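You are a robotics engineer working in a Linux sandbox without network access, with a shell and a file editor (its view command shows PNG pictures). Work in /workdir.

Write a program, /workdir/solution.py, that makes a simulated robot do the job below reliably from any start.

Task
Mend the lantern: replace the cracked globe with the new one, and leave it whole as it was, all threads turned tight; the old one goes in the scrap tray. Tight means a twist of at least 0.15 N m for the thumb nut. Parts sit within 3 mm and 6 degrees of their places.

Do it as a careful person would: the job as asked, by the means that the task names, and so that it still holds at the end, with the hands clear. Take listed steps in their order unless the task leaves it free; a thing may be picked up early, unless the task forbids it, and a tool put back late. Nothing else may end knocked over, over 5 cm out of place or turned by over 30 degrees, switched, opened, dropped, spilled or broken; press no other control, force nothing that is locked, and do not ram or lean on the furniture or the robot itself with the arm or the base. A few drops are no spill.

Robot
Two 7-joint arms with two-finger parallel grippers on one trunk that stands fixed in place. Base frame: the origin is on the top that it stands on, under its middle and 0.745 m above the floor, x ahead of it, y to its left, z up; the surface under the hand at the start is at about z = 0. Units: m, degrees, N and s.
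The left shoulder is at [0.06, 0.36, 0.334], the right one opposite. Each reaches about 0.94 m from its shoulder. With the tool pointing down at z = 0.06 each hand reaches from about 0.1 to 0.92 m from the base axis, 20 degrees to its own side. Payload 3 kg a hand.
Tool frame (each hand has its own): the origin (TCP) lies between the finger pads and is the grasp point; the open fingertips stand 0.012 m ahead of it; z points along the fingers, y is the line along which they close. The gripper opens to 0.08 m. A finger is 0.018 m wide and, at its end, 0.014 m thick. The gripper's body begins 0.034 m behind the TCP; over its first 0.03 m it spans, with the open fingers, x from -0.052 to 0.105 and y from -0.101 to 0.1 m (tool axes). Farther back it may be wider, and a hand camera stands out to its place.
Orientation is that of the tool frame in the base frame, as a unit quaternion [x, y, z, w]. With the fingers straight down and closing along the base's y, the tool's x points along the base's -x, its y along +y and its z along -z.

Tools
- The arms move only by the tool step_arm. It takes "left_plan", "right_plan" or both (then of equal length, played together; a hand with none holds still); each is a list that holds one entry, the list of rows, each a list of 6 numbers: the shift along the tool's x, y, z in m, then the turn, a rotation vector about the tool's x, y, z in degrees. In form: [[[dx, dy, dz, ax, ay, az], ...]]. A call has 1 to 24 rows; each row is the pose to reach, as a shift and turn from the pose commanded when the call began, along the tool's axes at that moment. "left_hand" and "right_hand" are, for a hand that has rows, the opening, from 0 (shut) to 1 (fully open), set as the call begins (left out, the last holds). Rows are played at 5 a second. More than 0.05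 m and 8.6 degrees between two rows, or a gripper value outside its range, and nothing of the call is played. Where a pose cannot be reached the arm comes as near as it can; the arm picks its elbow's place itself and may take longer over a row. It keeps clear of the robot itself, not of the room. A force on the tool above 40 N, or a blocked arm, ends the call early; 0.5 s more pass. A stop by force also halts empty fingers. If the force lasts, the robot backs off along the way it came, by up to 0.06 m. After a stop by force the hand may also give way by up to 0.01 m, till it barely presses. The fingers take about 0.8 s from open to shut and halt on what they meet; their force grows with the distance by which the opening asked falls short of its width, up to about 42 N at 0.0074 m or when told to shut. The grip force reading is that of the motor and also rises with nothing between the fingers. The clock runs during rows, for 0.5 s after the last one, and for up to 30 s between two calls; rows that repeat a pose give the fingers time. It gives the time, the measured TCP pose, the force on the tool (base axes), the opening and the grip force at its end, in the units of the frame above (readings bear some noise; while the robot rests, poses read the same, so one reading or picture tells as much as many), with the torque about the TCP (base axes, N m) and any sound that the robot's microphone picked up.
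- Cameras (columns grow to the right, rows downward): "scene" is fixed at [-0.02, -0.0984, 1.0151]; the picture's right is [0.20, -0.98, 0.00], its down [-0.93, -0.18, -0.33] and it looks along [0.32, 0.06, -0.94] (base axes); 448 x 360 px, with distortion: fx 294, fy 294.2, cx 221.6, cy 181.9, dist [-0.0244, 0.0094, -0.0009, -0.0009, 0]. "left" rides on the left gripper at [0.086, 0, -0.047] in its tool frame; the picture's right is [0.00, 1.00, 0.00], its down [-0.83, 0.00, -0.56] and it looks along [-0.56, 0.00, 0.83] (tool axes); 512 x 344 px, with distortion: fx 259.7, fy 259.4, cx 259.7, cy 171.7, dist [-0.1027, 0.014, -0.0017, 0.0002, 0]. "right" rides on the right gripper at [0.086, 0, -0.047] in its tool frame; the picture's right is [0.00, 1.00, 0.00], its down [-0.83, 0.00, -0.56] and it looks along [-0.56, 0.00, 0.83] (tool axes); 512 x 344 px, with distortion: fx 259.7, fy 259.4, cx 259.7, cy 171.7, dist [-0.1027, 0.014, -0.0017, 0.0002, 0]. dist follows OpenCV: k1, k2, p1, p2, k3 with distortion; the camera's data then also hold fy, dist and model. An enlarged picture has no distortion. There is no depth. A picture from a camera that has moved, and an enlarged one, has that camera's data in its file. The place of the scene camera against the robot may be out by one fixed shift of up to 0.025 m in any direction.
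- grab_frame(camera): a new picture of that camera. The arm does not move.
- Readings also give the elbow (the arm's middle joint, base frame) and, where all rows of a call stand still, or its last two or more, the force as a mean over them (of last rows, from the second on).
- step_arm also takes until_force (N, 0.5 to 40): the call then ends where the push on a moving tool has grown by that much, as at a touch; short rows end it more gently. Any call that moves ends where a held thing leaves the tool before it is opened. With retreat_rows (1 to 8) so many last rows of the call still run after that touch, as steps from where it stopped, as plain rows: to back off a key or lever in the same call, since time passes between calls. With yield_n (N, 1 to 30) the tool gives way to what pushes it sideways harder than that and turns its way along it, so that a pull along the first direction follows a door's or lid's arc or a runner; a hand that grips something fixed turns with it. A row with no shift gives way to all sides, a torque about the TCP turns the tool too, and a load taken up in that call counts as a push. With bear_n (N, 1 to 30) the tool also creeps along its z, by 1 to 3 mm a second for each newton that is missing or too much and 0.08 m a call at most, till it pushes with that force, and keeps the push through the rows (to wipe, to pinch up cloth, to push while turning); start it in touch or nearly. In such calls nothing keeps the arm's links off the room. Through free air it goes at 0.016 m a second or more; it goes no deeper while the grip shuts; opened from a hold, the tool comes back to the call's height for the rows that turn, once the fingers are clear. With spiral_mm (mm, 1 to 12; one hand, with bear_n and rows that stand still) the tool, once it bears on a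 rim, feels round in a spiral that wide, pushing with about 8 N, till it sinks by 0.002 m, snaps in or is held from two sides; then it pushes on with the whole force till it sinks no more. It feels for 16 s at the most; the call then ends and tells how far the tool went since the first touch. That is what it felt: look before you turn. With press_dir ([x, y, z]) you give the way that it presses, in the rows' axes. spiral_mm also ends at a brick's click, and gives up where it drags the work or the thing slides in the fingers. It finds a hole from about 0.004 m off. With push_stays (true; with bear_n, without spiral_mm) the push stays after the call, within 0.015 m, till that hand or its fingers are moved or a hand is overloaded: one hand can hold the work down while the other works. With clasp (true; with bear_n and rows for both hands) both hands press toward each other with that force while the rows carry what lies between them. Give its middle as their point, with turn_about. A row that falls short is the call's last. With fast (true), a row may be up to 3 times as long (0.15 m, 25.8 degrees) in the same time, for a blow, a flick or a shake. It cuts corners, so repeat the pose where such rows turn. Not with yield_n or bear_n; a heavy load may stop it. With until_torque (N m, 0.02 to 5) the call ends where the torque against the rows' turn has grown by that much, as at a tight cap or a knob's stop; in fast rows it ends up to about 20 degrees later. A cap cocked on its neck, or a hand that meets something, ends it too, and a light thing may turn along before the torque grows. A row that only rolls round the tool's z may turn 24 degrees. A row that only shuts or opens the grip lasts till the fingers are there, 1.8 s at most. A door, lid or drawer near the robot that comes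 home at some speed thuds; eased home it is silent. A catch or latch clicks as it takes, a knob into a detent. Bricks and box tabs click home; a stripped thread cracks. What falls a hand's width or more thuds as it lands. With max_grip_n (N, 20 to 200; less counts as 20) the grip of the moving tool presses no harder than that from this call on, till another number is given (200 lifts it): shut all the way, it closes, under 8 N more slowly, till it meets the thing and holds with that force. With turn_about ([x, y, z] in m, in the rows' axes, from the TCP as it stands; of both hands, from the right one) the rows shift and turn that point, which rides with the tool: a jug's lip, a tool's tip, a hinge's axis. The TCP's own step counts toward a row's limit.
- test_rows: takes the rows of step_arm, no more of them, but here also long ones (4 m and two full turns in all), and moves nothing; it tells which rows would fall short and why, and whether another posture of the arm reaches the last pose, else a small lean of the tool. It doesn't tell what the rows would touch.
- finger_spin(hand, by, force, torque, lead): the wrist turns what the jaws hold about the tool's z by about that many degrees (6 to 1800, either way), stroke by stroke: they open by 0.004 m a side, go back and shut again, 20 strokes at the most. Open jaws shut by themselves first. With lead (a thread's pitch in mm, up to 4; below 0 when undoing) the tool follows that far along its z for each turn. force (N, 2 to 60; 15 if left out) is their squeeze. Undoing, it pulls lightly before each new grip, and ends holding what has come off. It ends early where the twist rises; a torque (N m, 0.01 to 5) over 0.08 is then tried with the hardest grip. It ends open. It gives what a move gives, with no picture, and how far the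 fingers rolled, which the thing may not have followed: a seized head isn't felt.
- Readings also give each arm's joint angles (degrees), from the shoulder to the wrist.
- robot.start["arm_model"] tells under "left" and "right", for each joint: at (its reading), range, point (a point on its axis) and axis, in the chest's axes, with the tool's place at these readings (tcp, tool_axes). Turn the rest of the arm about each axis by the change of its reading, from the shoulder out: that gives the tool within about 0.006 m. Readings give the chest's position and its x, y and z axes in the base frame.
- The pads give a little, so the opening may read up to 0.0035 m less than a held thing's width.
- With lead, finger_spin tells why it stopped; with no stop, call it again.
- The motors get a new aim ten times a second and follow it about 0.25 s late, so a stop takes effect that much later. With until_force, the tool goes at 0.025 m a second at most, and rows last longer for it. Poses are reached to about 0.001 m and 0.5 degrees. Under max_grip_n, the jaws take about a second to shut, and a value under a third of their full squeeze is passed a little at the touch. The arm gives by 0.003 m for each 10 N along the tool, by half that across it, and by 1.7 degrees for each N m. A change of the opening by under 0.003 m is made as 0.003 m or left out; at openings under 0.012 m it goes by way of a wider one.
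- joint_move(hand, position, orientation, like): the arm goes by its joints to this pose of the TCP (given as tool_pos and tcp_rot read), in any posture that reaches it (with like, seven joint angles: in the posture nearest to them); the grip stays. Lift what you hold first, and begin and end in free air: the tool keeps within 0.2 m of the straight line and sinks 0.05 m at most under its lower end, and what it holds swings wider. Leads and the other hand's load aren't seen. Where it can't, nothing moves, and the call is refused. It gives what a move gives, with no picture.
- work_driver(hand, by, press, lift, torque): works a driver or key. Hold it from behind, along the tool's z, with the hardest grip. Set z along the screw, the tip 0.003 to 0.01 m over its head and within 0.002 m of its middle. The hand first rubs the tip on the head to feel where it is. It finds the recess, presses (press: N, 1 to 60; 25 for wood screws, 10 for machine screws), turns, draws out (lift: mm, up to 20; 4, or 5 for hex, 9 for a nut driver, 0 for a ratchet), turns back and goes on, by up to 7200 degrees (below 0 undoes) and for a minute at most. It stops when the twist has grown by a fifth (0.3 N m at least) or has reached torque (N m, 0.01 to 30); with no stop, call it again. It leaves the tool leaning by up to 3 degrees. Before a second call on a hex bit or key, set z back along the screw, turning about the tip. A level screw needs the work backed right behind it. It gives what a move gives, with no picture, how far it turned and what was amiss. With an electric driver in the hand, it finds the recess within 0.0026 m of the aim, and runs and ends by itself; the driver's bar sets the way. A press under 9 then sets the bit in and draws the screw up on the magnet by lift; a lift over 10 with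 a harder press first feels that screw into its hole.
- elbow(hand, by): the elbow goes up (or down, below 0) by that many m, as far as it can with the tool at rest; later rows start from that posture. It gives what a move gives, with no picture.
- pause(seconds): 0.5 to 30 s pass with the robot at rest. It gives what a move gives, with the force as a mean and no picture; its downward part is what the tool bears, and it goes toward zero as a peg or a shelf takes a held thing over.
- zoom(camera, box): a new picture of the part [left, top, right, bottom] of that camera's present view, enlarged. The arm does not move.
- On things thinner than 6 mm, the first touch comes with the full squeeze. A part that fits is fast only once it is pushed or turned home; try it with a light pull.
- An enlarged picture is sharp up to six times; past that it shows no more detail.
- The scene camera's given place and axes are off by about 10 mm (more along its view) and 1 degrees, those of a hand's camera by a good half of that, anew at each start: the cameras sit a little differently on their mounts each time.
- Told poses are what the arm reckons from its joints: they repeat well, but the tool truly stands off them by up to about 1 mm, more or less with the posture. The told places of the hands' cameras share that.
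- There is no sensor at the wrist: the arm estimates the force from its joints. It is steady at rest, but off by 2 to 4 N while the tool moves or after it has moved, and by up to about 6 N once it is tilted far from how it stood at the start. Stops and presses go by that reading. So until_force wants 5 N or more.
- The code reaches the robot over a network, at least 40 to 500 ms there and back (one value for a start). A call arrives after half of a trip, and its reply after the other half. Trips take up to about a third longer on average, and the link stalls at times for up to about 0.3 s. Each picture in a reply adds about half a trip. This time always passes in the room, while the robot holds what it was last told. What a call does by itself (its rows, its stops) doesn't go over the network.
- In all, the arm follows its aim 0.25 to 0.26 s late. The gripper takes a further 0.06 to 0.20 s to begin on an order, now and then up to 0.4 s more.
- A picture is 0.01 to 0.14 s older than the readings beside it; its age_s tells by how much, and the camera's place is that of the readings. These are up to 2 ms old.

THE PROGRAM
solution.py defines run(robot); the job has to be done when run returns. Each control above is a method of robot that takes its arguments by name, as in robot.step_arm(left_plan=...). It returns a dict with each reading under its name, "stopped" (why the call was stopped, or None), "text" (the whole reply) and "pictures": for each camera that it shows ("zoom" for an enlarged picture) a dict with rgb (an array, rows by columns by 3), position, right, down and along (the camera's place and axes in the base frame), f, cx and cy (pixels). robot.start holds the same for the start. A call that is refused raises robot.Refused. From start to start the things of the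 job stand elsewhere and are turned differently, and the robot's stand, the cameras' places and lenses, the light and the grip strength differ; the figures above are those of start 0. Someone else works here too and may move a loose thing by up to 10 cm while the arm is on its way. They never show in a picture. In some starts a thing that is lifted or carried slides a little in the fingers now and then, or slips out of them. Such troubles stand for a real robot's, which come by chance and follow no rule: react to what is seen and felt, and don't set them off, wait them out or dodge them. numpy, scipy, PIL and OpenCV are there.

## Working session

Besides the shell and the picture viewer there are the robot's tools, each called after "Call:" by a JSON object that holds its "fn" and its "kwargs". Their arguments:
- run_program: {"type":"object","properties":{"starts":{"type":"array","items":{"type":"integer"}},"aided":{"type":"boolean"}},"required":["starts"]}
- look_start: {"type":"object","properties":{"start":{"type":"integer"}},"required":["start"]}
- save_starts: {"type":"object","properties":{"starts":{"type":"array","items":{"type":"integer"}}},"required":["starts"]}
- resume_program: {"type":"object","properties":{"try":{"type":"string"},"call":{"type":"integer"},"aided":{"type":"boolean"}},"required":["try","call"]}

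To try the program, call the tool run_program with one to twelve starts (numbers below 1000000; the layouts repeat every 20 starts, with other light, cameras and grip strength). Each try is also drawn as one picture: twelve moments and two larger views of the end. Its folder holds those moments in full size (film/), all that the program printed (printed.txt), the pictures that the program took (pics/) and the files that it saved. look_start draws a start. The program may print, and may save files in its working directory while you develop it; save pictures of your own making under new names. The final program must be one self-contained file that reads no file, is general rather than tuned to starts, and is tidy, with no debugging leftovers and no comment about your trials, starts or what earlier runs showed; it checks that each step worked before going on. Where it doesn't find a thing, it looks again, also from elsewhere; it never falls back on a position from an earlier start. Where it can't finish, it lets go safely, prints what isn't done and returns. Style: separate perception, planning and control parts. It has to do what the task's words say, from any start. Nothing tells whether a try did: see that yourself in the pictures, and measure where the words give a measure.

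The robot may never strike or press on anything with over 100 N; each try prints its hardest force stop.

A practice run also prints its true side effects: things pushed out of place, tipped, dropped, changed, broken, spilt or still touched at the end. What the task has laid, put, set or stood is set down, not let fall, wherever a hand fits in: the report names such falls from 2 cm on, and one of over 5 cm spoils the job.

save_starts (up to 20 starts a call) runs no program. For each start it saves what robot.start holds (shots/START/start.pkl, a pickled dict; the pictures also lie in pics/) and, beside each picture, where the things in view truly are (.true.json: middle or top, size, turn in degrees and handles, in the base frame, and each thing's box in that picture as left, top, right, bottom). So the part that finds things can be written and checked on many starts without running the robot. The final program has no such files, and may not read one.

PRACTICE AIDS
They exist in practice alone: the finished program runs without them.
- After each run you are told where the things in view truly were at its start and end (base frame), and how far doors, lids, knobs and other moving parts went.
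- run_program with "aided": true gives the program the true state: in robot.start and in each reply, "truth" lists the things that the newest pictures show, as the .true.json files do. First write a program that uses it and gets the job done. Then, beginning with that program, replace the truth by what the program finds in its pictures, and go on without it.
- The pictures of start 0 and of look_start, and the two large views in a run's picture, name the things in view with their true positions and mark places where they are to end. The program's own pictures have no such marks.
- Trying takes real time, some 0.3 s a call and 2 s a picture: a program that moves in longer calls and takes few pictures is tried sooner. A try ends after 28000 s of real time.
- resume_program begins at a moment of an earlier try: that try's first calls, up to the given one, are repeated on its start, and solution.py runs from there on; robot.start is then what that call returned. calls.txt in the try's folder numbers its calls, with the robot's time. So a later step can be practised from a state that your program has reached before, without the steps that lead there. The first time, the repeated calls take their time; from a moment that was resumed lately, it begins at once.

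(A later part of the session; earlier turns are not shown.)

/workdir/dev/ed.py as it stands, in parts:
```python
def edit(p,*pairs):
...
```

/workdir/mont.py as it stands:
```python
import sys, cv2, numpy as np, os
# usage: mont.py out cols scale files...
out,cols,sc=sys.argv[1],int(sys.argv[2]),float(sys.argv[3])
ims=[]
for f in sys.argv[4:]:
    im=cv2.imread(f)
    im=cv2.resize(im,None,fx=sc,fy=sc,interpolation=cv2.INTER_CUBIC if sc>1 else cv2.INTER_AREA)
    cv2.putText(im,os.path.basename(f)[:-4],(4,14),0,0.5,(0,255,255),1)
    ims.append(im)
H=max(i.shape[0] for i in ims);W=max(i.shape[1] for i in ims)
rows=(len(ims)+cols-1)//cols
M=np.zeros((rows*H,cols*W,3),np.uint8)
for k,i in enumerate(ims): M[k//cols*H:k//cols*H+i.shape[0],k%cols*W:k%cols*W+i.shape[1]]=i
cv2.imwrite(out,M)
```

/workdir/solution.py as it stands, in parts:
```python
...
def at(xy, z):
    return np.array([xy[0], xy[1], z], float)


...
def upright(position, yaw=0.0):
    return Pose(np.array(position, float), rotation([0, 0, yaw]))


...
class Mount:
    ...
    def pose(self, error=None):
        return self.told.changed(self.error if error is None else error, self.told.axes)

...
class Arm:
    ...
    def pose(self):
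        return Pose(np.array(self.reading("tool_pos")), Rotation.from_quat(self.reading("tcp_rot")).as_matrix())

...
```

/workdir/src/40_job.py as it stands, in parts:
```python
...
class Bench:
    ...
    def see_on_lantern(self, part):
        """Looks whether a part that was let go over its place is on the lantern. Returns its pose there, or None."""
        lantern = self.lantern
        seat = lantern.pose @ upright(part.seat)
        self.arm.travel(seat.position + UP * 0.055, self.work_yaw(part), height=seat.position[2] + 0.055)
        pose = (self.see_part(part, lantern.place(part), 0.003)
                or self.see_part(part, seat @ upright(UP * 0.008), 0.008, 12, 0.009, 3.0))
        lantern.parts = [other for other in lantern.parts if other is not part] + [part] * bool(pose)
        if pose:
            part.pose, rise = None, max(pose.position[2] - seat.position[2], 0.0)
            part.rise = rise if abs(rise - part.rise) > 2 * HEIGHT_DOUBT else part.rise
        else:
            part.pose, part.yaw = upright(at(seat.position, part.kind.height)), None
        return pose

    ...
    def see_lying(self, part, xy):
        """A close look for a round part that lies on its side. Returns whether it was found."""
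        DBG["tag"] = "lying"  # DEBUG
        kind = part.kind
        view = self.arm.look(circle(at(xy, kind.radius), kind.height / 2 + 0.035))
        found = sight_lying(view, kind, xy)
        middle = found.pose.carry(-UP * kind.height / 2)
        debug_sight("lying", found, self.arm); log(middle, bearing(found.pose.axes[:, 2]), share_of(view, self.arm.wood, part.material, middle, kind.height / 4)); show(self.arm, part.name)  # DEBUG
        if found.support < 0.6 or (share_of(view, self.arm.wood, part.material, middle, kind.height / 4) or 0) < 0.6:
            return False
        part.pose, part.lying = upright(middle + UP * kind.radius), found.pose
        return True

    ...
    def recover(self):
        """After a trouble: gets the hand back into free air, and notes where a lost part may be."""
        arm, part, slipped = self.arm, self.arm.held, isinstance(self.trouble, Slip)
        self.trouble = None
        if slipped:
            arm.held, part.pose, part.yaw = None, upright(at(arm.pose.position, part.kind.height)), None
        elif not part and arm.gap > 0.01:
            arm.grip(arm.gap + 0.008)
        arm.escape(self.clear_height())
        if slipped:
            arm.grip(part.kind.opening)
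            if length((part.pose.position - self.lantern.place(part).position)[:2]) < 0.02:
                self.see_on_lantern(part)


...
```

```bash
cd /workdir; for d in runs/04[789]_*; do grep -A2 " lying sup" $d/log.txt | grep -v "^--" | paste - - - | sed 's/  */ /g' | cut -c1-200; done | awk '{print}' | sed 's/tilt [0-9.]*//' | sort -k5,5n | head -60
```

```text
 #38 [346] lying sup 0.23 [381.3 234.4 28.5] yaw -92.1  	[0.3798 0.1969 0.0286] 87.72814762392612 0.0	 truth newglobe [0.314, 0.174, 0.032] -13.0 t90
 #24 [184] lying sup 0.26 [266. -67.6 28.6] yaw 142.2  	[ 0.2956 -0.0906 0.0285] 142.20411352862595 0.053131621330976486	 truth newglobe [0.327, -0.036, 0.028] 1.0 t90
 #31 [284] lying sup 0.26 [283.1 234.2 26.2] yaw -13.2  	[0.3196 0.2258 0.0278] 166.9789122380226 0.0	 truth newglobe [0.335, 0.127, 0.032] -151.0 t90
 #33 [280] lying sup 0.29 [333.5 118.9 27.2] yaw 39.9  	[0.3046 0.095 0.0269] 39.530002869906184 0.0	 truth newglobe [0.268, 0.164, 0.032] 130.0 t90
 #17 [125] lying sup 0.31 [112.1 19.1 38.5] yaw -94.4  	[ 0.1088 -0.0183 0.0387] 85.05077386035576 0.0	 truth newglobe [0.166, -0.019, 0.028] 176.0 t90
 #12 [102] lying sup 0.32 [290.1 -13.8 40.3] yaw -153.4  	[ 0.2566 -0.0307 0.0407] 26.88233248670151 0.0	 truth newglobe [0.157, -0.09, 0.028] 79.0 t90
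 #17 [156] lying sup 0.32 [ 312.2 -113.8 40.5] yaw 10.0  	[ 0.2752 -0.12 0.04 ] 9.52180143571999 0.0	 truth newglobe [0.33, -0.039, 0.028] 1.0 t90
 #19 [135] lying sup 0.32 [331.8 376.4 36.2] yaw 108.8  	[0.3443 0.3411 0.036 ] 109.55628601551925 0.0	 truth newglobe [0.342, 0.249, 0.032] 112.0 t90
 #17 [122] lying sup 0.33 [397.7 295.2 19.1] yaw -173.9  	[0.3606 0.2898 0.0193] 8.26944841554058 0.3067457675933838	 truth newglobe [0.342, 0.249, 0.032] 112.0 t90
 #12 [101] lying sup 0.34 [189.9 -26.1 29.9] yaw 162.3  	[ 0.2256 -0.0376 0.0299] 162.21018181575994 0.0	 truth newglobe [0.154, -0.089, 0.028] 79.0 t90
 #31 [302] lying sup 0.35 [166.2 261. 23.8] yaw 156.3  	[0.2009 0.2469 0.0237] 157.96496412460192 0.009395379573106766	 truth newglobe [0.27, 0.217, 0.032] -111.0 t90
 #17 [136] lying sup 0.36 [155. 88.8 21.7] yaw -130.7  	[0.1327 0.0586 0.0218] 53.638871133256224 0.0	 truth newglobe [0.179, 0.024, 0.028] -36.0 t90
 #17 [136] lying sup 0.40 [ 472.3 -255.2 28.1] yaw 7.2  	[ 0.4351 -0.2596 0.028 ] 6.719008284212624 0.0	 truth newglobe [0.423, -0.2, 0.028] -84.0 t90
 #17 [80] lying sup 0.41 [232.9 301.5 19.3] yaw -31.8  	[0.2648 0.2818 0.0194] 148.2832591387554 0.0	 truth newglobe [0.326, 0.258, 0.042] -154.0 t0
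 #31 [305] lying sup 0.41 [ 68. 115. 24.] yaw 123.8  	[0.0895 0.0843 0.0238] 125.01985264404287 0.0	 truth newglobe [0.173, 0.089, 0.028] 145.0 t90
 #26 [267] lying sup 0.42 [451.6 283.7 30.3] yaw -136.1  	[0.4247 0.2576 0.0303] 44.150661325168876 0.03581039607524872	 truth newglobe [0.385, 0.3, 0.032] -46.0 t90
 #30 [216] lying sup 0.65 [ 460.6 -196.3 29.4] yaw 7.1  	[ 0.4234 -0.201 0.0292] 7.138016545116824 1.0	 truth newglobe [0.423, -0.2, 0.028] -84.0 t90
 #33 [289] lying sup 0.65 [411.9 326.5 33.3] yaw 44.4  	[0.3851 0.3003 0.0333] 44.2845017220712 1.0	 truth newglobe [0.385, 0.3, 0.032] -46.0 t90
 #31 [283] lying sup 0.67 [411.7 326.5 33.2] yaw 44.5  	[0.3848 0.3003 0.0332] 44.298670786519736 1.0	 truth newglobe [0.385, 0.3, 0.032] -46.0 t90
 #17 [126] lying sup 0.68 [195.3 -97.1 31.2] yaw 44.4  	[ 0.1585 -0.0904 0.0303] -10.252606299068017 1.0	 truth newglobe [0.157, -0.09, 0.028] 79.0 t90
 #19 [127] lying sup 0.68 [118. -82.7 31.4] yaw 168.9  	[ 0.1549 -0.0899 0.0312] 168.94793316393339 1.0	 truth newglobe [0.154, -0.089, 0.028] 79.0 t90
 #22 [157] lying sup 0.69 [202.2 54.2 31.1] yaw 7.7  	[0.1797 0.0242 0.0301] 53.11388661607246 1.0	 truth newglobe [0.179, 0.024, 0.028] -36.0 t90
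 #17 [122] lying sup 0.70 [191.4 -96.8 30.8] yaw -10.6  	[ 0.1546 -0.0899 0.0302] -10.633391718776119 1.0	 truth newglobe [0.154, -0.089, 0.028] 79.0 t90
 #22 [146] lying sup 0.70 [169. 18.1 29.5] yaw 74.5  	[ 0.1658 -0.0192 0.029 ] 85.19393519719266 1.0	 truth newglobe [0.166, -0.019, 0.028] 176.0 t90
 #26 [175] lying sup 0.70 [ 460.9 -195.8 29.6] yaw 6.9  	[ 0.4237 -0.2004 0.0295] 6.9526677780428505 1.0	 truth newglobe [0.423, -0.2, 0.028] -84.0 t90
 #36 [324] lying sup 0.71 [194.1 119. 30.9] yaw 19.5  	[0.1729 0.0881 0.0298] 55.51869463859804 0.9916635155677795	 truth newglobe [0.173, 0.089, 0.028] 145.0 t90
 #24 [152] lying sup 0.72 [169. 17.7 30.2] yaw 17.6  	[ 0.1659 -0.0196 0.0298] 85.26213971277991 1.0	 truth newglobe [0.166, -0.019, 0.028] 176.0 t90
 #26 [159] lying sup 0.72 [377.9 263.1 32.7] yaw 9.4  	[0.3431 0.2492 0.0327] 21.759598927951473 1.0	 truth newglobe [0.342, 0.249, 0.032] 112.0 t90
 #22 [151] lying sup 0.73 [ 459.7 -195.4 29.6] yaw 6.8  	[ 0.4225 -0.1998 0.0293] 6.849909997139964 1.0	 truth newglobe [0.423, -0.2, 0.028] -84.0 t90
 #29 [334] lying sup 0.73 [451.7 390.8 29.4] yaw 76.5  	True [0.4625 0.3549 0.029 ] 106.72951962878496	 truth newglobe [0.463, 0.354, 0.028] -163.0 t90
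 #24 [154] lying sup 0.75 [377.5 263. 33.9] yaw 19.0  	[0.3426 0.2493 0.033 ] 21.338435727667886 1.0	 truth newglobe [0.342, 0.249, 0.032] 112.0 t90
 #38 [328] lying sup 0.75 [236.3 231.1 33.7] yaw 89.1  	[0.2711 0.2172 0.0333] 158.20100394152027 1.0	 truth newglobe [0.27, 0.217, 0.032] -111.0 t90
 #26 [222] lying sup 0.76 [332.1 -1.9 29.5] yaw 116.7  	[ 0.3326 -0.0394 0.0291] 90.71121363239367 1.0	 truth newglobe [0.332, -0.039, 0.028] 1.0 t90
 #22 [180] lying sup 0.77 [329.2 -1.3 29.8] yaw 112.0  	[ 0.3294 -0.0388 0.0294] 90.2883789032306 1.0	 truth newglobe [0.33, -0.039, 0.028] 1.0 t90
 #24 [156] lying sup 0.77 [ 460.9 -195.4 29. ] yaw -173.0  	[ 0.4236 -0.1999 0.0291] 6.877473453570851 1.0	 truth newglobe [0.423, -0.2, 0.028] -84.0 t90
 #24 [188] lying sup 0.77 [329.5 -1.6 29.9] yaw 125.0  	[ 0.3297 -0.0391 0.0295] 90.27917120251225 1.0	 truth newglobe [0.33, -0.039, 0.028] 1.0 t90
 #28 [196] lying sup 0.77 [ 460.5 -195.1 29. ] yaw -173.3  	[ 0.4233 -0.1997 0.0291] 6.980156564696432 1.0	 truth newglobe [0.423, -0.2, 0.028] -84.0 t90
 #38 [331] lying sup 0.77 [195. 119.2 32.2] yaw 127.9  	[0.1738 0.0883 0.0315] 55.56861383800684 1.0	 truth newglobe [0.173, 0.089, 0.028] 145.0 t90
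 #45 [369] lying sup 0.77 [322.1 210.1 33.1] yaw 76.7  	[0.3136 0.1735 0.0329] 76.91889058918255 1.0	 truth newglobe [0.314, 0.174, 0.032] -13.0 t90
 #31 [208] lying sup 0.78 [325.5 1.5 29.5] yaw 91.3  	[ 0.3264 -0.036 0.0292] 91.32896509929746 1.0	 truth newglobe [0.327, -0.036, 0.028] 1.0 t90
 #22 [204] lying sup 0.79 [486.9 333.4 30.6] yaw 64.6  	True [0.5138 0.3074 0.03 ] 135.99941085509738	 truth newglobe [0.515, 0.307, 0.028] -134.0 t90
 #29 [202] lying sup 0.79 [325.5 1.7 29.4] yaw 91.3  	[ 0.3264 -0.0357 0.0291] 91.33606057607624 1.0	 truth newglobe [0.327, -0.036, 0.028] 1.0 t90
 #40 [303] lying sup 0.79 [298.3 186.2 35.6] yaw 101.2  	[0.2694 0.1624 0.0346] 39.394118846483146 1.0	 truth newglobe [0.268, 0.164, 0.032] 130.0 t90
 #24 [164] lying sup 0.81 [202.9 53.9 32.2] yaw -19.1  	[0.1803 0.0239 0.0315] 53.03513018689658 1.0	 truth newglobe [0.179, 0.024, 0.028] -36.0 t90
 #43 [363] lying sup 0.81 [322.3 210.3 33.5] yaw 77.0  	[0.3138 0.1738 0.0332] 76.90992281003126 1.0	 truth newglobe [0.314, 0.174, 0.032] -13.0 t90
 #19 [134] lying sup 0.82 [121.4 -82.5 33. ] yaw 87.9  	[ 0.1582 -0.0895 0.0327] 169.26549570040532 1.0	 truth newglobe [0.157, -0.09, 0.028] 79.0 t90
 #38 [298] lying sup 0.83 [298. 187.5 35.5] yaw 106.2  	[0.269 0.1637 0.0346] 39.32729435609316 1.0	 truth newglobe [0.268, 0.164, 0.032] 130.0 t90
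 #36 [302] lying sup 0.86 [316.8 159.4 33.1] yaw -113.9  	[0.3346 0.1264 0.0336] 118.34122948401296 1.0	 truth newglobe [0.335, 0.127, 0.032] -151.0 t90
 #38 [309] lying sup 0.86 [316.8 159.6 33.2] yaw -72.0  	[0.3347 0.1267 0.0336] 118.59861846385121 1.0	 truth newglobe [0.335, 0.127, 0.032] -151.0 t90
 #17 [118] lying sup 0.87 [317.6 270.1 33. ] yaw 20.7  	True [0.3432 0.2427 0.0334] 133.0809990016145	 truth newglobe [0.343, 0.243, 0.032] -137.0 t90
 #27 [302] lying sup 0.89 [ 426.8 -371. 29.2] yaw -112.7  	True [ 0.391 -0.3824 0.0295] 17.62725883997656	 truth newglobe [0.391, -0.383, 0.028] -72.0 t90
 #25 [269] lying sup 0.90 [ 426.5 -371.2 29.1] yaw -147.7  	True [ 0.3908 -0.3826 0.0295] 17.66722233207208	 truth newglobe [0.391, -0.383, 0.028] -72.0 t90
 #17 [137] lying sup 0.91 [ 426.8 -371.4 29.2] yaw 134.7  	True [ 0.3911 -0.3828 0.0296] 17.620481269438834	 truth newglobe [0.391, -0.383, 0.028] -72.0 t90
 #29 [335] lying sup 0.91 [ 426.3 -371. 28.5] yaw 156.1  	True [ 0.3906 -0.3824 0.029 ] 17.67217394998163	 truth newglobe [0.391, -0.383, 0.028] -72.0 t90
 #19 [170] lying sup 0.92 [ 426.5 -371.2 28.8] yaw 166.0  	True [ 0.3908 -0.3825 0.0292] 17.656594062157563	 truth newglobe [0.391, -0.383, 0.028] -72.0 t90
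 #21 [202] lying sup 0.93 [ 426.5 -371.2 29.2] yaw -88.8  	True [ 0.3908 -0.3825 0.0295] 17.577189990978447	 truth newglobe [0.391, -0.383, 0.028] -72.0 t90
 #36 [322] lying sup 0.93 [235.3 231.3 33.1] yaw 45.6  	[0.2701 0.2172 0.0336] 157.91649623716782 1.0	 truth newglobe [0.27, 0.217, 0.032] -111.0 t90
 #23 [236] lying sup 0.95 [ 426.6 -371.5 29.4] yaw -86.6  	True [ 0.3908 -0.3828 0.0298] 17.576485916623582	 truth newglobe [0.391, -0.383, 0.028] -72.0 t90
 #31 [369] lying sup 0.95 [ 426.4 -371.3 29.2] yaw -87.5  	True [ 0.3906 -0.3826 0.0297] 17.56198935229239	 truth newglobe [0.391, -0.383, 0.028] -72.0 t90
```

```bash
cd /workdir && python3 - <<'P'
from dev.ed import edit
edit('src/40_job.py',
("if found.support < 0.6 or (share_of","if not found.good or (share_of"),
("part.pose, part.yaw = upright(at(seat.position, part.kind.height)), None","part.pose, part.yaw = upright(at(seat.position, part.kind.height), seat.yaw), None"),
("""            arm.held, part.pose, part.yaw = None, upright(at(arm.pose.position, part.kind.height)), None
""","""            last = arm.pose @ part.in_hand
            arm.held, part.pose, part.yaw = None, upright(at(last.position, part.kind.height), last.yaw), None
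"""))
P
./final.sh | tail -2; cp solution.py candidate_053.py; cp -r src src_v8
```

```text
1855 solution.py
0
```

Call:
{"fn": "run_program", "kwargs": {"starts": [432,433,434,435,436,437,438,439,440,441,442,443]}}

```text
start 432: the program ran to its end; ended at 1530 s after 972 calls; force stops 0; side effects: none; picture: runs/053_start432/film.png
truly, at the start (base frame, m): lantern base middle [0.192, -0.103, 0.071], turned -117.0 degrees; new globe middle [0.219, 0.186, 0.042], turned 137.0 degrees; lantern hood middle [0.192, -0.103, 0.143], turned -117.0 degrees; thumb nut middle [0.214, -0.061, 0.139], turned -117.0 degrees; thumb nut middle [0.17, -0.146, 0.139], turned -117.0 degrees; cracked globe middle [0.192, -0.103, 0.09], turned -117.0 degrees; scrap tray top [0.3, -0.311, 0.004], turned -117.0 degrees; leaflet middle [0.538, -0.159, 0.133], turned -88.0 degrees; small tier middle [0.28, -0.57, 0.013], turned -93.0 degrees; blue pyjama shorts middle [0.796, -0.101, 0.034], its own corners (two of the hem, then the upper outer ends) [[0.842, -0.111, 0.001], [0.833, 0.018, 0.001], [0.729, 0.017, 0.006], [0.703, -0.131, 0.002]], the middle of its top edge [0.776, -0.025, 0.001], 18% lying open; scrap tray middle [0.3, -0.311, 0.015], turned -117.0 degrees; folded red shorts middle [0.796, 0.257, 0.024], turned 91.0 degrees; folded grey shorts middle [0.803, 0.271, 0.008], turned 89.0 degrees
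truly, at the end (base frame, m): lantern base middle [0.19, -0.105, 0.071], turned -121.0 degrees; new globe middle [0.189, -0.105, 0.09], turned -44.0 degrees; lantern hood middle [0.189, -0.105, 0.143], turned -122.0 degrees; thumb nut middle [0.215, -0.064, 0.139], turned 63.0 degrees; thumb nut middle [0.165, -0.146, 0.139], turned 59.0 degrees; cracked globe middle [0.301, -0.314, 0.042], turned -121.0 degrees; scrap tray top [0.3, -0.311, 0.004], turned -117.0 degrees; small tier middle [0.28, -0.57, 0.013], turned -93.0 degrees; parts tray middle [0.275, 0.187, 0.008], turned -88.0 degrees
A nut is tight, at about 0.44 N m.
A nut is tight, at about 0.49 N m.
The lantern is mended.

start 433: the program ran to its end; ended at 1315 s after 895 calls; force stops 0; side effects: none; picture: runs/053_start433/film.png
truly, at the start (base frame, m): lantern base middle [0.292, -0.058, 0.071], turned -49.0 degrees; new globe middle [0.278, 0.1, 0.042], turned -7.0 degrees; lantern hood middle [0.292, -0.058, 0.143], turned -49.0 degrees; thumb nut middle [0.26, -0.022, 0.139], turned -49.0 degrees; thumb nut middle [0.323, -0.094, 0.139], turned -49.0 degrees; cracked globe middle [0.292, -0.058, 0.09], turned -49.0 degrees; scrap tray top [0.29, -0.342, 0.004], turned -61.0 degrees; leaflet middle [0.543, -0.058, 0.133], turned -90.0 degrees; folded red shorts middle [0.846, 0.257, 0.024], turned 91.0 degrees; scrap tray middle [0.29, -0.342, 0.015], turned -61.0 degrees
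truly, at the end (base frame, m): lantern base middle [0.298, -0.059, 0.071], turned -57.0 degrees; new globe middle [0.298, -0.059, 0.09], turned 27.0 degrees; lantern hood middle [0.298, -0.059, 0.143], turned -57.0 degrees; thumb nut middle [0.272, -0.018, 0.139], turned 134.0 degrees; thumb nut middle [0.324, -0.099, 0.139], turned 123.0 degrees; cracked globe middle [0.313, -0.339, 0.042], turned -121.0 degrees; scrap tray top [0.29, -0.342, 0.004], turned -61.0 degrees; leaflet middle [0.543, -0.058, 0.133], turned -90.0 degrees; parts tray middle [0.269, 0.188, 0.008], turned -80.0 degrees
A nut is tight, at about 0.37 N m.
A nut is tight, at about 0.35 N m.
The lantern is mended.

start 434: the program ran to its end; ended at 1426 s after 984 calls; force stops 0; side effects: none; picture: runs/053_start434/film.png
truly, at the start (base frame, m): lantern base middle [0.36, -0.098, 0.071], turned -121.0 degrees; new globe middle [0.254, 0.124, 0.042], turned -169.0 degrees; lantern hood middle [0.36, -0.098, 0.143], turned -121.0 degrees; thumb nut middle [0.335, -0.139, 0.139], turned -121.0 degrees; cracked globe middle [0.36, -0.098, 0.09], turned -121.0 degrees; scrap tray top [0.279, -0.3, 0.004], turned -75.0 degrees; leaflet middle [0.567, -0.044, 0.133], turned -90.0 degrees; scrap tray middle [0.279, -0.3, 0.015], turned -75.0 degrees; small tier middle [0.33, -0.57, 0.013], turned -93.0 degrees; parts tray middle [0.263, 0.157, 0.008], turned -101.0 degrees; blue pyjama shorts middle [0.846, -0.101, 0.034], its own corners (two of the hem, then the upper outer ends) [[0.892, -0.111, 0.001], [0.883, 0.018, 0.001], [0.779, 0.017, 0.006], [0.753, -0.131, 0.002]], the middle of its top edge [0.826, -0.025, 0.001], 18% lying open
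truly, at the end (base frame, m): lantern base middle [0.358, -0.095, 0.071], turned -136.0 degrees; new globe middle [0.358, -0.095, 0.09], turned 147.0 degrees; lantern hood middle [0.358, -0.095, 0.143], turned -136.0 degrees; thumb nut middle [0.392, -0.061, 0.139], turned 46.0 degrees; thumb nut middle [0.323, -0.128, 0.139], turned 33.0 degrees; cracked globe middle [0.289, -0.296, 0.042], turned -152.0 degrees; scrap tray top [0.279, -0.3, 0.004], turned -75.0 degrees; small tier middle [0.33, -0.57, 0.013], turned -93.0 degrees; parts tray middle [0.263, 0.157, 0.008], turned -101.0 degrees; leaflet middle [0.567, -0.044, 0.133], turned -90.0 degrees
Trouble: the cracked globe slipped out of the fingers
Trouble: the cracked globe slipped out of the fingers
Trouble: the thumb nut is not where it just was
A nut is tight, at about 0.24 N m.
A nut is tight, at about 0.38 N m.
The lantern is mended.

start 435: the program ran to its end; ended at 1427 s after 995 calls; force stops 0; side effects: none; picture: runs/053_start435/film.png
truly, at the start (base frame, m): lantern base middle [0.334, -0.014, 0.071], turned -111.0 degrees; new globe middle [0.257, 0.24, 0.042], turned 121.0 degrees; lantern hood middle [0.334, -0.014, 0.143], turned -111.0 degrees; thumb nut middle [0.352, 0.03, 0.139], turned -111.0 degrees; thumb nut middle [0.317, -0.059, 0.139], turned -111.0 degrees; cracked globe middle [0.334, -0.014, 0.09], turned -111.0 degrees; scrap tray top [0.351, -0.295, 0.004], turned -101.0 degrees; leaflet middle [0.575, -0.02, 0.133], turned -90.0 degrees; scrap tray middle [0.351, -0.295, 0.015], turned -101.0 degrees; folded red shorts middle [0.846, 0.307, 0.024], turned 91.0 degrees; parts tray middle [0.308, 0.239, 0.008], turned -99.0 degrees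; folded grey shorts middle [0.853, 0.321, 0.008], turned 89.0 degrees; small tier middle [0.33, -0.52, 0.013], turned -93.0 degrees
truly, at the end (base frame, m): lantern base middle [0.331, -0.018, 0.071], turned -126.0 degrees; new globe middle [0.332, -0.018, 0.09], turned 54.0 degrees; lantern hood middle [0.332, -0.019, 0.143], turned -126.0 degrees; thumb nut middle [0.359, 0.021, 0.139], turned 31.0 degrees; thumb nut middle [0.303, -0.057, 0.139], turned 21.0 degrees; cracked globe middle [0.355, -0.3, 0.042], turned -120.0 degrees; scrap tray top [0.351, -0.295, 0.004], turned -101.0 degrees; leaflet middle [0.575, -0.02, 0.133], turned -90.0 degrees; parts tray middle [0.308, 0.239, 0.008], turned -99.0 degrees; small tier middle [0.33, -0.52, 0.013], turned -93.0 degrees
A nut is tight, at about 0.28 N m.
A nut is tight, at about 0.33 N m.
The lantern is mended.

start 436: the program ran to its end; ended at 1523 s after 901 calls; force stops 0; side effects: none; picture: runs/053_start436/film.png
truly, at the start (base frame, m): lantern base middle [0.254, -0.038, 0.071], turned -133.0 degrees; new globe middle [0.272, 0.168, 0.042], turned 31.0 degrees; lantern hood middle [0.254, -0.038, 0.143], turned -133.0 degrees; thumb nut middle [0.287, -0.003, 0.139], turned -133.0 degrees; thumb nut middle [0.221, -0.073, 0.139], turned -133.0 degrees; cracked globe middle [0.254, -0.038, 0.09], turned -133.0 degrees; scrap tray top [0.293, -0.287, 0.004], turned -105.0 degrees; leaflet middle [0.549, -0.103, 0.133], turned -85.0 degrees; scrap tray middle [0.293, -0.287, 0.015], turned -105.0 degrees; small tier middle [0.28, -0.52, 0.013], turned -93.0 degrees; parts tray middle [0.272, 0.203, 0.008], turned -92.0 degrees; folded red shorts middle [0.796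, 0.307, 0.024], turned 91.0 degrees
truly, at the end (base frame, m): lantern base middle [0.25, -0.038, 0.071], turned -135.0 degrees; new globe middle [0.252, -0.038, 0.09], turned -45.0 degrees; lantern hood middle [0.251, -0.038, 0.143], turned -135.0 degrees; thumb nut middle [0.285, -0.004, 0.139], turned 48.0 degrees; thumb nut middle [0.216, -0.071, 0.139], turned 46.0 degrees; cracked globe middle [0.296, -0.285, 0.042], turned -121.0 degrees; scrap tray top [0.293, -0.287, 0.004], turned -105.0 degrees; parts tray middle [0.272, 0.203, 0.008], turned -92.0 degrees; leaflet middle [0.549, -0.103, 0.133], turned -85.0 degrees; small tier middle [0.28, -0.52, 0.013], turned -93.0 degrees
A nut is tight, at about 0.41 N m.
A nut is tight, at about 0.40 N m.
The lantern is mended.

start 437: the program ran to its end; ended at 1391 s after 944 calls; force stops 0; side effects: none; picture: runs/053_start437/film.png
truly, at the start (base frame, m): lantern base middle [0.255, -0.121, 0.071], turned -88.0 degrees; new globe middle [0.266, 0.186, 0.042], turned 21.0 degrees; lantern hood middle [0.255, -0.121, 0.143], turned -88.0 degrees; thumb nut middle [0.253, -0.073, 0.139], turned -88.0 degrees; thumb nut middle [0.257, -0.169, 0.139], turned -88.0 degrees; cracked globe middle [0.255, -0.121, 0.09], turned -88.0 degrees; scrap tray top [0.274, -0.329, 0.004], turned -90.0 degrees; leaflet middle [0.557, -0.036, 0.133], turned -94.0 degrees; small tier middle [0.33, -0.57, 0.013], turned -93.0 degrees; scrap tray middle [0.274, -0.329, 0.015], turned -90.0 degrees
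truly, at the end (base frame, m): lantern base middle [0.25, -0.113, 0.071], turned -91.0 degrees; new globe middle [0.249, -0.114, 0.09], turned -9.0 degrees; lantern hood middle [0.249, -0.114, 0.143], turned -91.0 degrees; thumb nut middle [0.251, -0.065, 0.139], turned 85.0 degrees; thumb nut middle [0.249, -0.161, 0.139], turned 90.0 degrees; cracked globe middle [0.297, -0.337, 0.042], turned -120.0 degrees; scrap tray top [0.274, -0.329, 0.004], turned -90.0 degrees; small tier middle [0.33, -0.57, 0.013], turned -93.0 degrees; leaflet middle [0.557, -0.036, 0.133], turned -94.0 degrees; parts tray middle [0.288, 0.2, 0.008], turned -92.0 degrees
A nut is tight, at about 0.34 N m.
A nut is tight, at about 0.41 N m.
The lantern is mended.

start 438: the program ran to its end; ended at 1440 s after 937 calls; force stops 0; side effects: none; picture: runs/053_start438/film.png
truly, at the start (base frame, m): lantern base middle [0.313, 0.046, 0.071], turned -123.0 degrees; new globe middle [0.217, 0.238, 0.042], turned 54.0 degrees; lantern hood middle [0.313, 0.046, 0.143], turned -123.0 degrees; thumb nut middle [0.34, 0.086, 0.139], turned -123.0 degrees; thumb nut middle [0.287, 0.006, 0.139], turned -123.0 degrees; cracked globe middle [0.313, 0.046, 0.09], turned -123.0 degrees; scrap tray top [0.327, -0.233, 0.004], turned -54.0 degrees; leaflet middle [0.574, 0.077, 0.133], turned -90.0 degrees; parts tray middle [0.311, 0.274, 0.008], turned -87.0 degrees
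truly, at the end (base frame, m): lantern base middle [0.309, 0.056, 0.071], turned -147.0 degrees; new globe middle [0.31, 0.056, 0.09], turned -35.0 degrees; lantern hood middle [0.31, 0.056, 0.143], turned -147.0 degrees; thumb nut middle [0.349, 0.082, 0.139], turned 128.0 degrees; thumb nut middle [0.269, 0.03, 0.139], turned 33.0 degrees; cracked globe middle [0.333, -0.239, 0.042], turned -120.0 degrees; scrap tray top [0.327, -0.233, 0.004], turned -54.0 degrees; leaflet middle [0.574, 0.077, 0.133], turned -90.0 degrees; parts tray middle [0.311, 0.274, 0.008], turned -87.0 degrees
A nut is tight, at about 0.31 N m.
A nut is tight, at about 0.23 N m.
The lantern is mended.

start 439: the program ran to its end; ended at 1730 s after 932 calls; force stops 0; side effects: none; picture: runs/053_start439/film.png
truly, at the start (base frame, m): lantern base middle [0.235, -0.069, 0.071], turned -80.0 degrees; new globe middle [0.245, 0.117, 0.042], turned 27.0 degrees; lantern hood middle [0.235, -0.069, 0.143], turned -80.0 degrees; thumb nut middle [0.227, -0.022, 0.139], turned -80.0 degrees; thumb nut middle [0.243, -0.116, 0.139], turned -80.0 degrees; cracked globe middle [0.235, -0.069, 0.09], turned -80.0 degrees; scrap tray top [0.31, -0.263, 0.004], turned -103.0 degrees; leaflet middle [0.586, -0.136, 0.133], turned -86.0 degrees; scrap tray middle [0.31, -0.263, 0.015], turned -103.0 degrees
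truly, at the end (base frame, m): lantern base middle [0.231, -0.073, 0.071], turned -92.0 degrees; new globe middle [0.232, -0.074, 0.09], turned -5.0 degrees; lantern hood middle [0.232, -0.074, 0.143], turned -92.0 degrees; thumb nut middle [0.233, -0.025, 0.139], turned 94.0 degrees; thumb nut middle [0.23, -0.121, 0.139], turned 83.0 degrees; cracked globe middle [0.31, -0.262, 0.042], turned -120.0 degrees; scrap tray top [0.31, -0.263, 0.004], turned -103.0 degrees; small tier middle [0.33, -0.57, 0.013], turned -93.0 degrees; parts tray middle [0.273, 0.191, 0.008], turned -82.0 degrees
A nut is tight, at about 0.22 N m.
A nut is tight, at about 0.44 N m.
The lantern is mended.

start 440: the program ran to its end; ended at 1495 s after 1036 calls; force stops 0; side effects: none; picture: runs/053_start440/film.png
truly, at the start (base frame, m): lantern base middle [0.147, -0.097, 0.071], turned -145.0 degrees; new globe middle [0.246, 0.237, 0.042], turned 124.0 degrees; lantern hood middle [0.147, -0.097, 0.143], turned -145.0 degrees; thumb nut middle [0.187, -0.069, 0.139], turned -145.0 degrees; thumb nut middle [0.108, -0.124, 0.139], turned -145.0 degrees; cracked globe middle [0.147, -0.097, 0.09], turned -145.0 degrees; scrap tray top [0.305, -0.3, 0.004], turned -107.0 degrees; leaflet middle [0.579, -0.187, 0.133], turned -80.0 degrees; small tier middle [0.33, -0.57, 0.013], turned -93.0 degrees; scrap tray middle [0.305, -0.3, 0.015], turned -107.0 degrees; blue pyjama shorts middle [0.846, -0.101, 0.034], its own corners (two of the hem, then the upper outer ends) [[0.892, -0.111, 0.001], [0.883, 0.018, 0.001], [0.779, 0.017, 0.006], [0.753, -0.131, 0.002]], the middle of its top edge [0.826, -0.025, 0.001], 18% lying open
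truly, at the end (base frame, m): lantern base middle [0.144, -0.096, 0.071], turned -161.0 degrees; new globe middle [0.144, -0.096, 0.09], turned -97.0 degrees; lantern hood middle [0.144, -0.096, 0.143], turned -162.0 degrees; thumb nut middle [0.189, -0.081, 0.139], turned 20.0 degrees; thumb nut middle [0.098, -0.112, 0.139], turned 15.0 degrees; cracked globe middle [0.306, -0.309, 0.042], turned -120.0 degrees; scrap tray top [0.305, -0.3, 0.004], turned -107.0 degrees; small tier middle [0.33, -0.57, 0.013], turned -93.0 degrees; parts tray middle [0.316, 0.195, 0.008], turned -95.0 degrees
Trouble: the hood slipped out of the fingers
Trouble: the thumb nut is not where it just was
A nut is tight, at about 0.33 N m.
A nut is tight, at about 0.30 N m.
The lantern is mended.

start 441: the program ran to its end; ended at 1520 s after 958 calls; force stops 0; side effects: none; picture: runs/053_start441/film.png
truly, at the start (base frame, m): lantern base middle [0.145, 0.04, 0.071], turned -111.0 degrees; new globe middle [0.342, 0.221, 0.042], turned -135.0 degrees; lantern hood middle [0.145, 0.04, 0.143], turned -111.0 degrees; thumb nut middle [0.162, 0.085, 0.139], turned -111.0 degrees; thumb nut middle [0.127, -0.005, 0.139], turned -111.0 degrees; scrap tray top [0.246, -0.189, 0.004], turned -63.0 degrees; leaflet middle [0.573, 0.054, 0.133], turned -89.0 degrees; scrap tray middle [0.246, -0.189, 0.015], turned -63.0 degrees; folded red shorts middle [0.846, 0.357, 0.024], turned 91.0 degrees; folded grey shorts middle [0.853, 0.371, 0.008], turned 89.0 degrees; parts tray middle [0.307, 0.268, 0.008], turned -86.0 degrees
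truly, at the end (base frame, m): lantern base middle [0.145, 0.039, 0.071], turned -113.0 degrees; new globe middle [0.145, 0.039, 0.09], turned 172.0 degrees; lantern hood middle [0.145, 0.039, 0.143], turned -114.0 degrees; thumb nut middle [0.164, 0.083, 0.139], turned 66.0 degrees; thumb nut middle [0.126, -0.005, 0.139], turned 74.0 degrees; cracked globe middle [0.246, -0.186, 0.042], turned -120.0 degrees; scrap tray top [0.246, -0.189, 0.004], turned -63.0 degrees; scrap tray middle [0.246, -0.189, 0.015], turned -63.0 degrees; leaflet middle [0.573, 0.054, 0.133], turned -89.0 degrees
A nut is tight, at about 0.27 N m.
A nut is tight, at about 0.26 N m.
The lantern is mended.

start 442: the program ran to its end; ended at 1515 s after 969 calls; force stops 0; side effects: none; picture: runs/053_start442/film.png
truly, at the start (base frame, m): lantern base middle [0.382, 0.002, 0.071], turned -80.0 degrees; new globe middle [0.211, 0.204, 0.042], turned 73.0 degrees; lantern hood middle [0.382, 0.002, 0.143], turned -80.0 degrees; thumb nut middle [0.373, 0.049, 0.139], turned -80.0 degrees; thumb nut middle [0.39, -0.045, 0.139], turned -80.0 degrees; cracked globe middle [0.382, 0.002, 0.09], turned -80.0 degrees; scrap tray top [0.328, -0.2, 0.004], turned -75.0 degrees; scrap tray middle [0.328, -0.2, 0.015], turned -75.0 degrees; leaflet middle [0.575, 0.03, 0.133], turned -90.0 degrees; small tier middle [0.33, -0.47, 0.013], turned -93.0 degrees; parts tray middle [0.303, 0.265, 0.008], turned -86.0 degrees
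truly, at the end (base frame, m): lantern base middle [0.385, 0.001, 0.071], turned -79.0 degrees; new globe middle [0.385, 0.002, 0.09], turned 54.0 degrees; lantern hood middle [0.385, 0.002, 0.143], turned -79.0 degrees; thumb nut middle [0.375, 0.049, 0.139], turned 108.0 degrees; thumb nut middle [0.394, -0.046, 0.139], turned 89.0 degrees; cracked globe middle [0.328, -0.197, 0.042], turned -121.0 degrees; scrap tray top [0.328, -0.2, 0.004], turned -75.0 degrees; leaflet middle [0.575, 0.03, 0.133], turned -90.0 degrees; parts tray middle [0.303, 0.265, 0.008], turned -86.0 degrees
Trouble: the hood is not where it just was
A nut is tight, at about 0.45 N m.
A nut is tight, at about 0.31 N m.
The lantern is mended.

start 443: the program ran to its end; ended at 1356 s after 924 calls; force stops 0; side effects: none; picture: runs/053_start443/film.png
truly, at the start (base frame, m): lantern base middle [0.194, -0.117, 0.071], turned -170.0 degrees; new globe middle [0.227, 0.069, 0.042], turned -150.0 degrees; lantern hood middle [0.194, -0.117, 0.143], turned -170.0 degrees; thumb nut middle [0.241, -0.108, 0.139], turned -170.0 degrees; thumb nut middle [0.146, -0.125, 0.139], turned -170.0 degrees; cracked globe middle [0.194, -0.117, 0.09], turned -170.0 degrees; scrap tray top [0.246, -0.327, 0.004], turned -83.0 degrees; leaflet middle [0.575, -0.146, 0.133], turned -98.0 degrees; small tier middle [0.33, -0.57, 0.013], turned -93.0 degrees; scrap tray middle [0.246, -0.327, 0.015], turned -83.0 degrees; parts tray middle [0.255, 0.132, 0.008], turned -100.0 degrees
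truly, at the end (base frame, m): lantern base middle [0.194, -0.119, 0.071], turned -180.0 degrees; new globe middle [0.193, -0.119, 0.09], turned 120.0 degrees; lantern hood middle [0.194, -0.118, 0.143], turned -180.0 degrees; thumb nut middle [0.242, -0.118, 0.139], turned 6.0 degrees; thumb nut middle [0.146, -0.119, 0.139], turned 6.0 degrees; cracked globe middle [0.268, -0.324, 0.042], turned -120.0 degrees; scrap tray top [0.246, -0.327, 0.004], turned -83.0 degrees; small tier middle [0.33, -0.57, 0.013], turned -93.0 degrees; parts tray middle [0.255, 0.132, 0.008], turned -100.0 degrees
A nut is tight, at about 0.37 N m.
A nut is tight, at about 0.36 N m.
The lantern is mended.
```

```bash
cd /workdir; cp solution.py proven_053.py; python3 mont.py my/m1.png 4 0.62 $(for s in 432 433 434 435 436 437 438 439 440 441 442 443; do ls runs/053_start$s/film/*.png | tail -1; done); ls runs/053_start434/film
```

```text
00_0s.png
01_49s.png
02_82s.png
03_136s.png
04_219s.png
05_344s.png
06_477s.png
07_658s.png
08_820s.png
09_1011s.png
10_1184s.png
11_1426s.png
```

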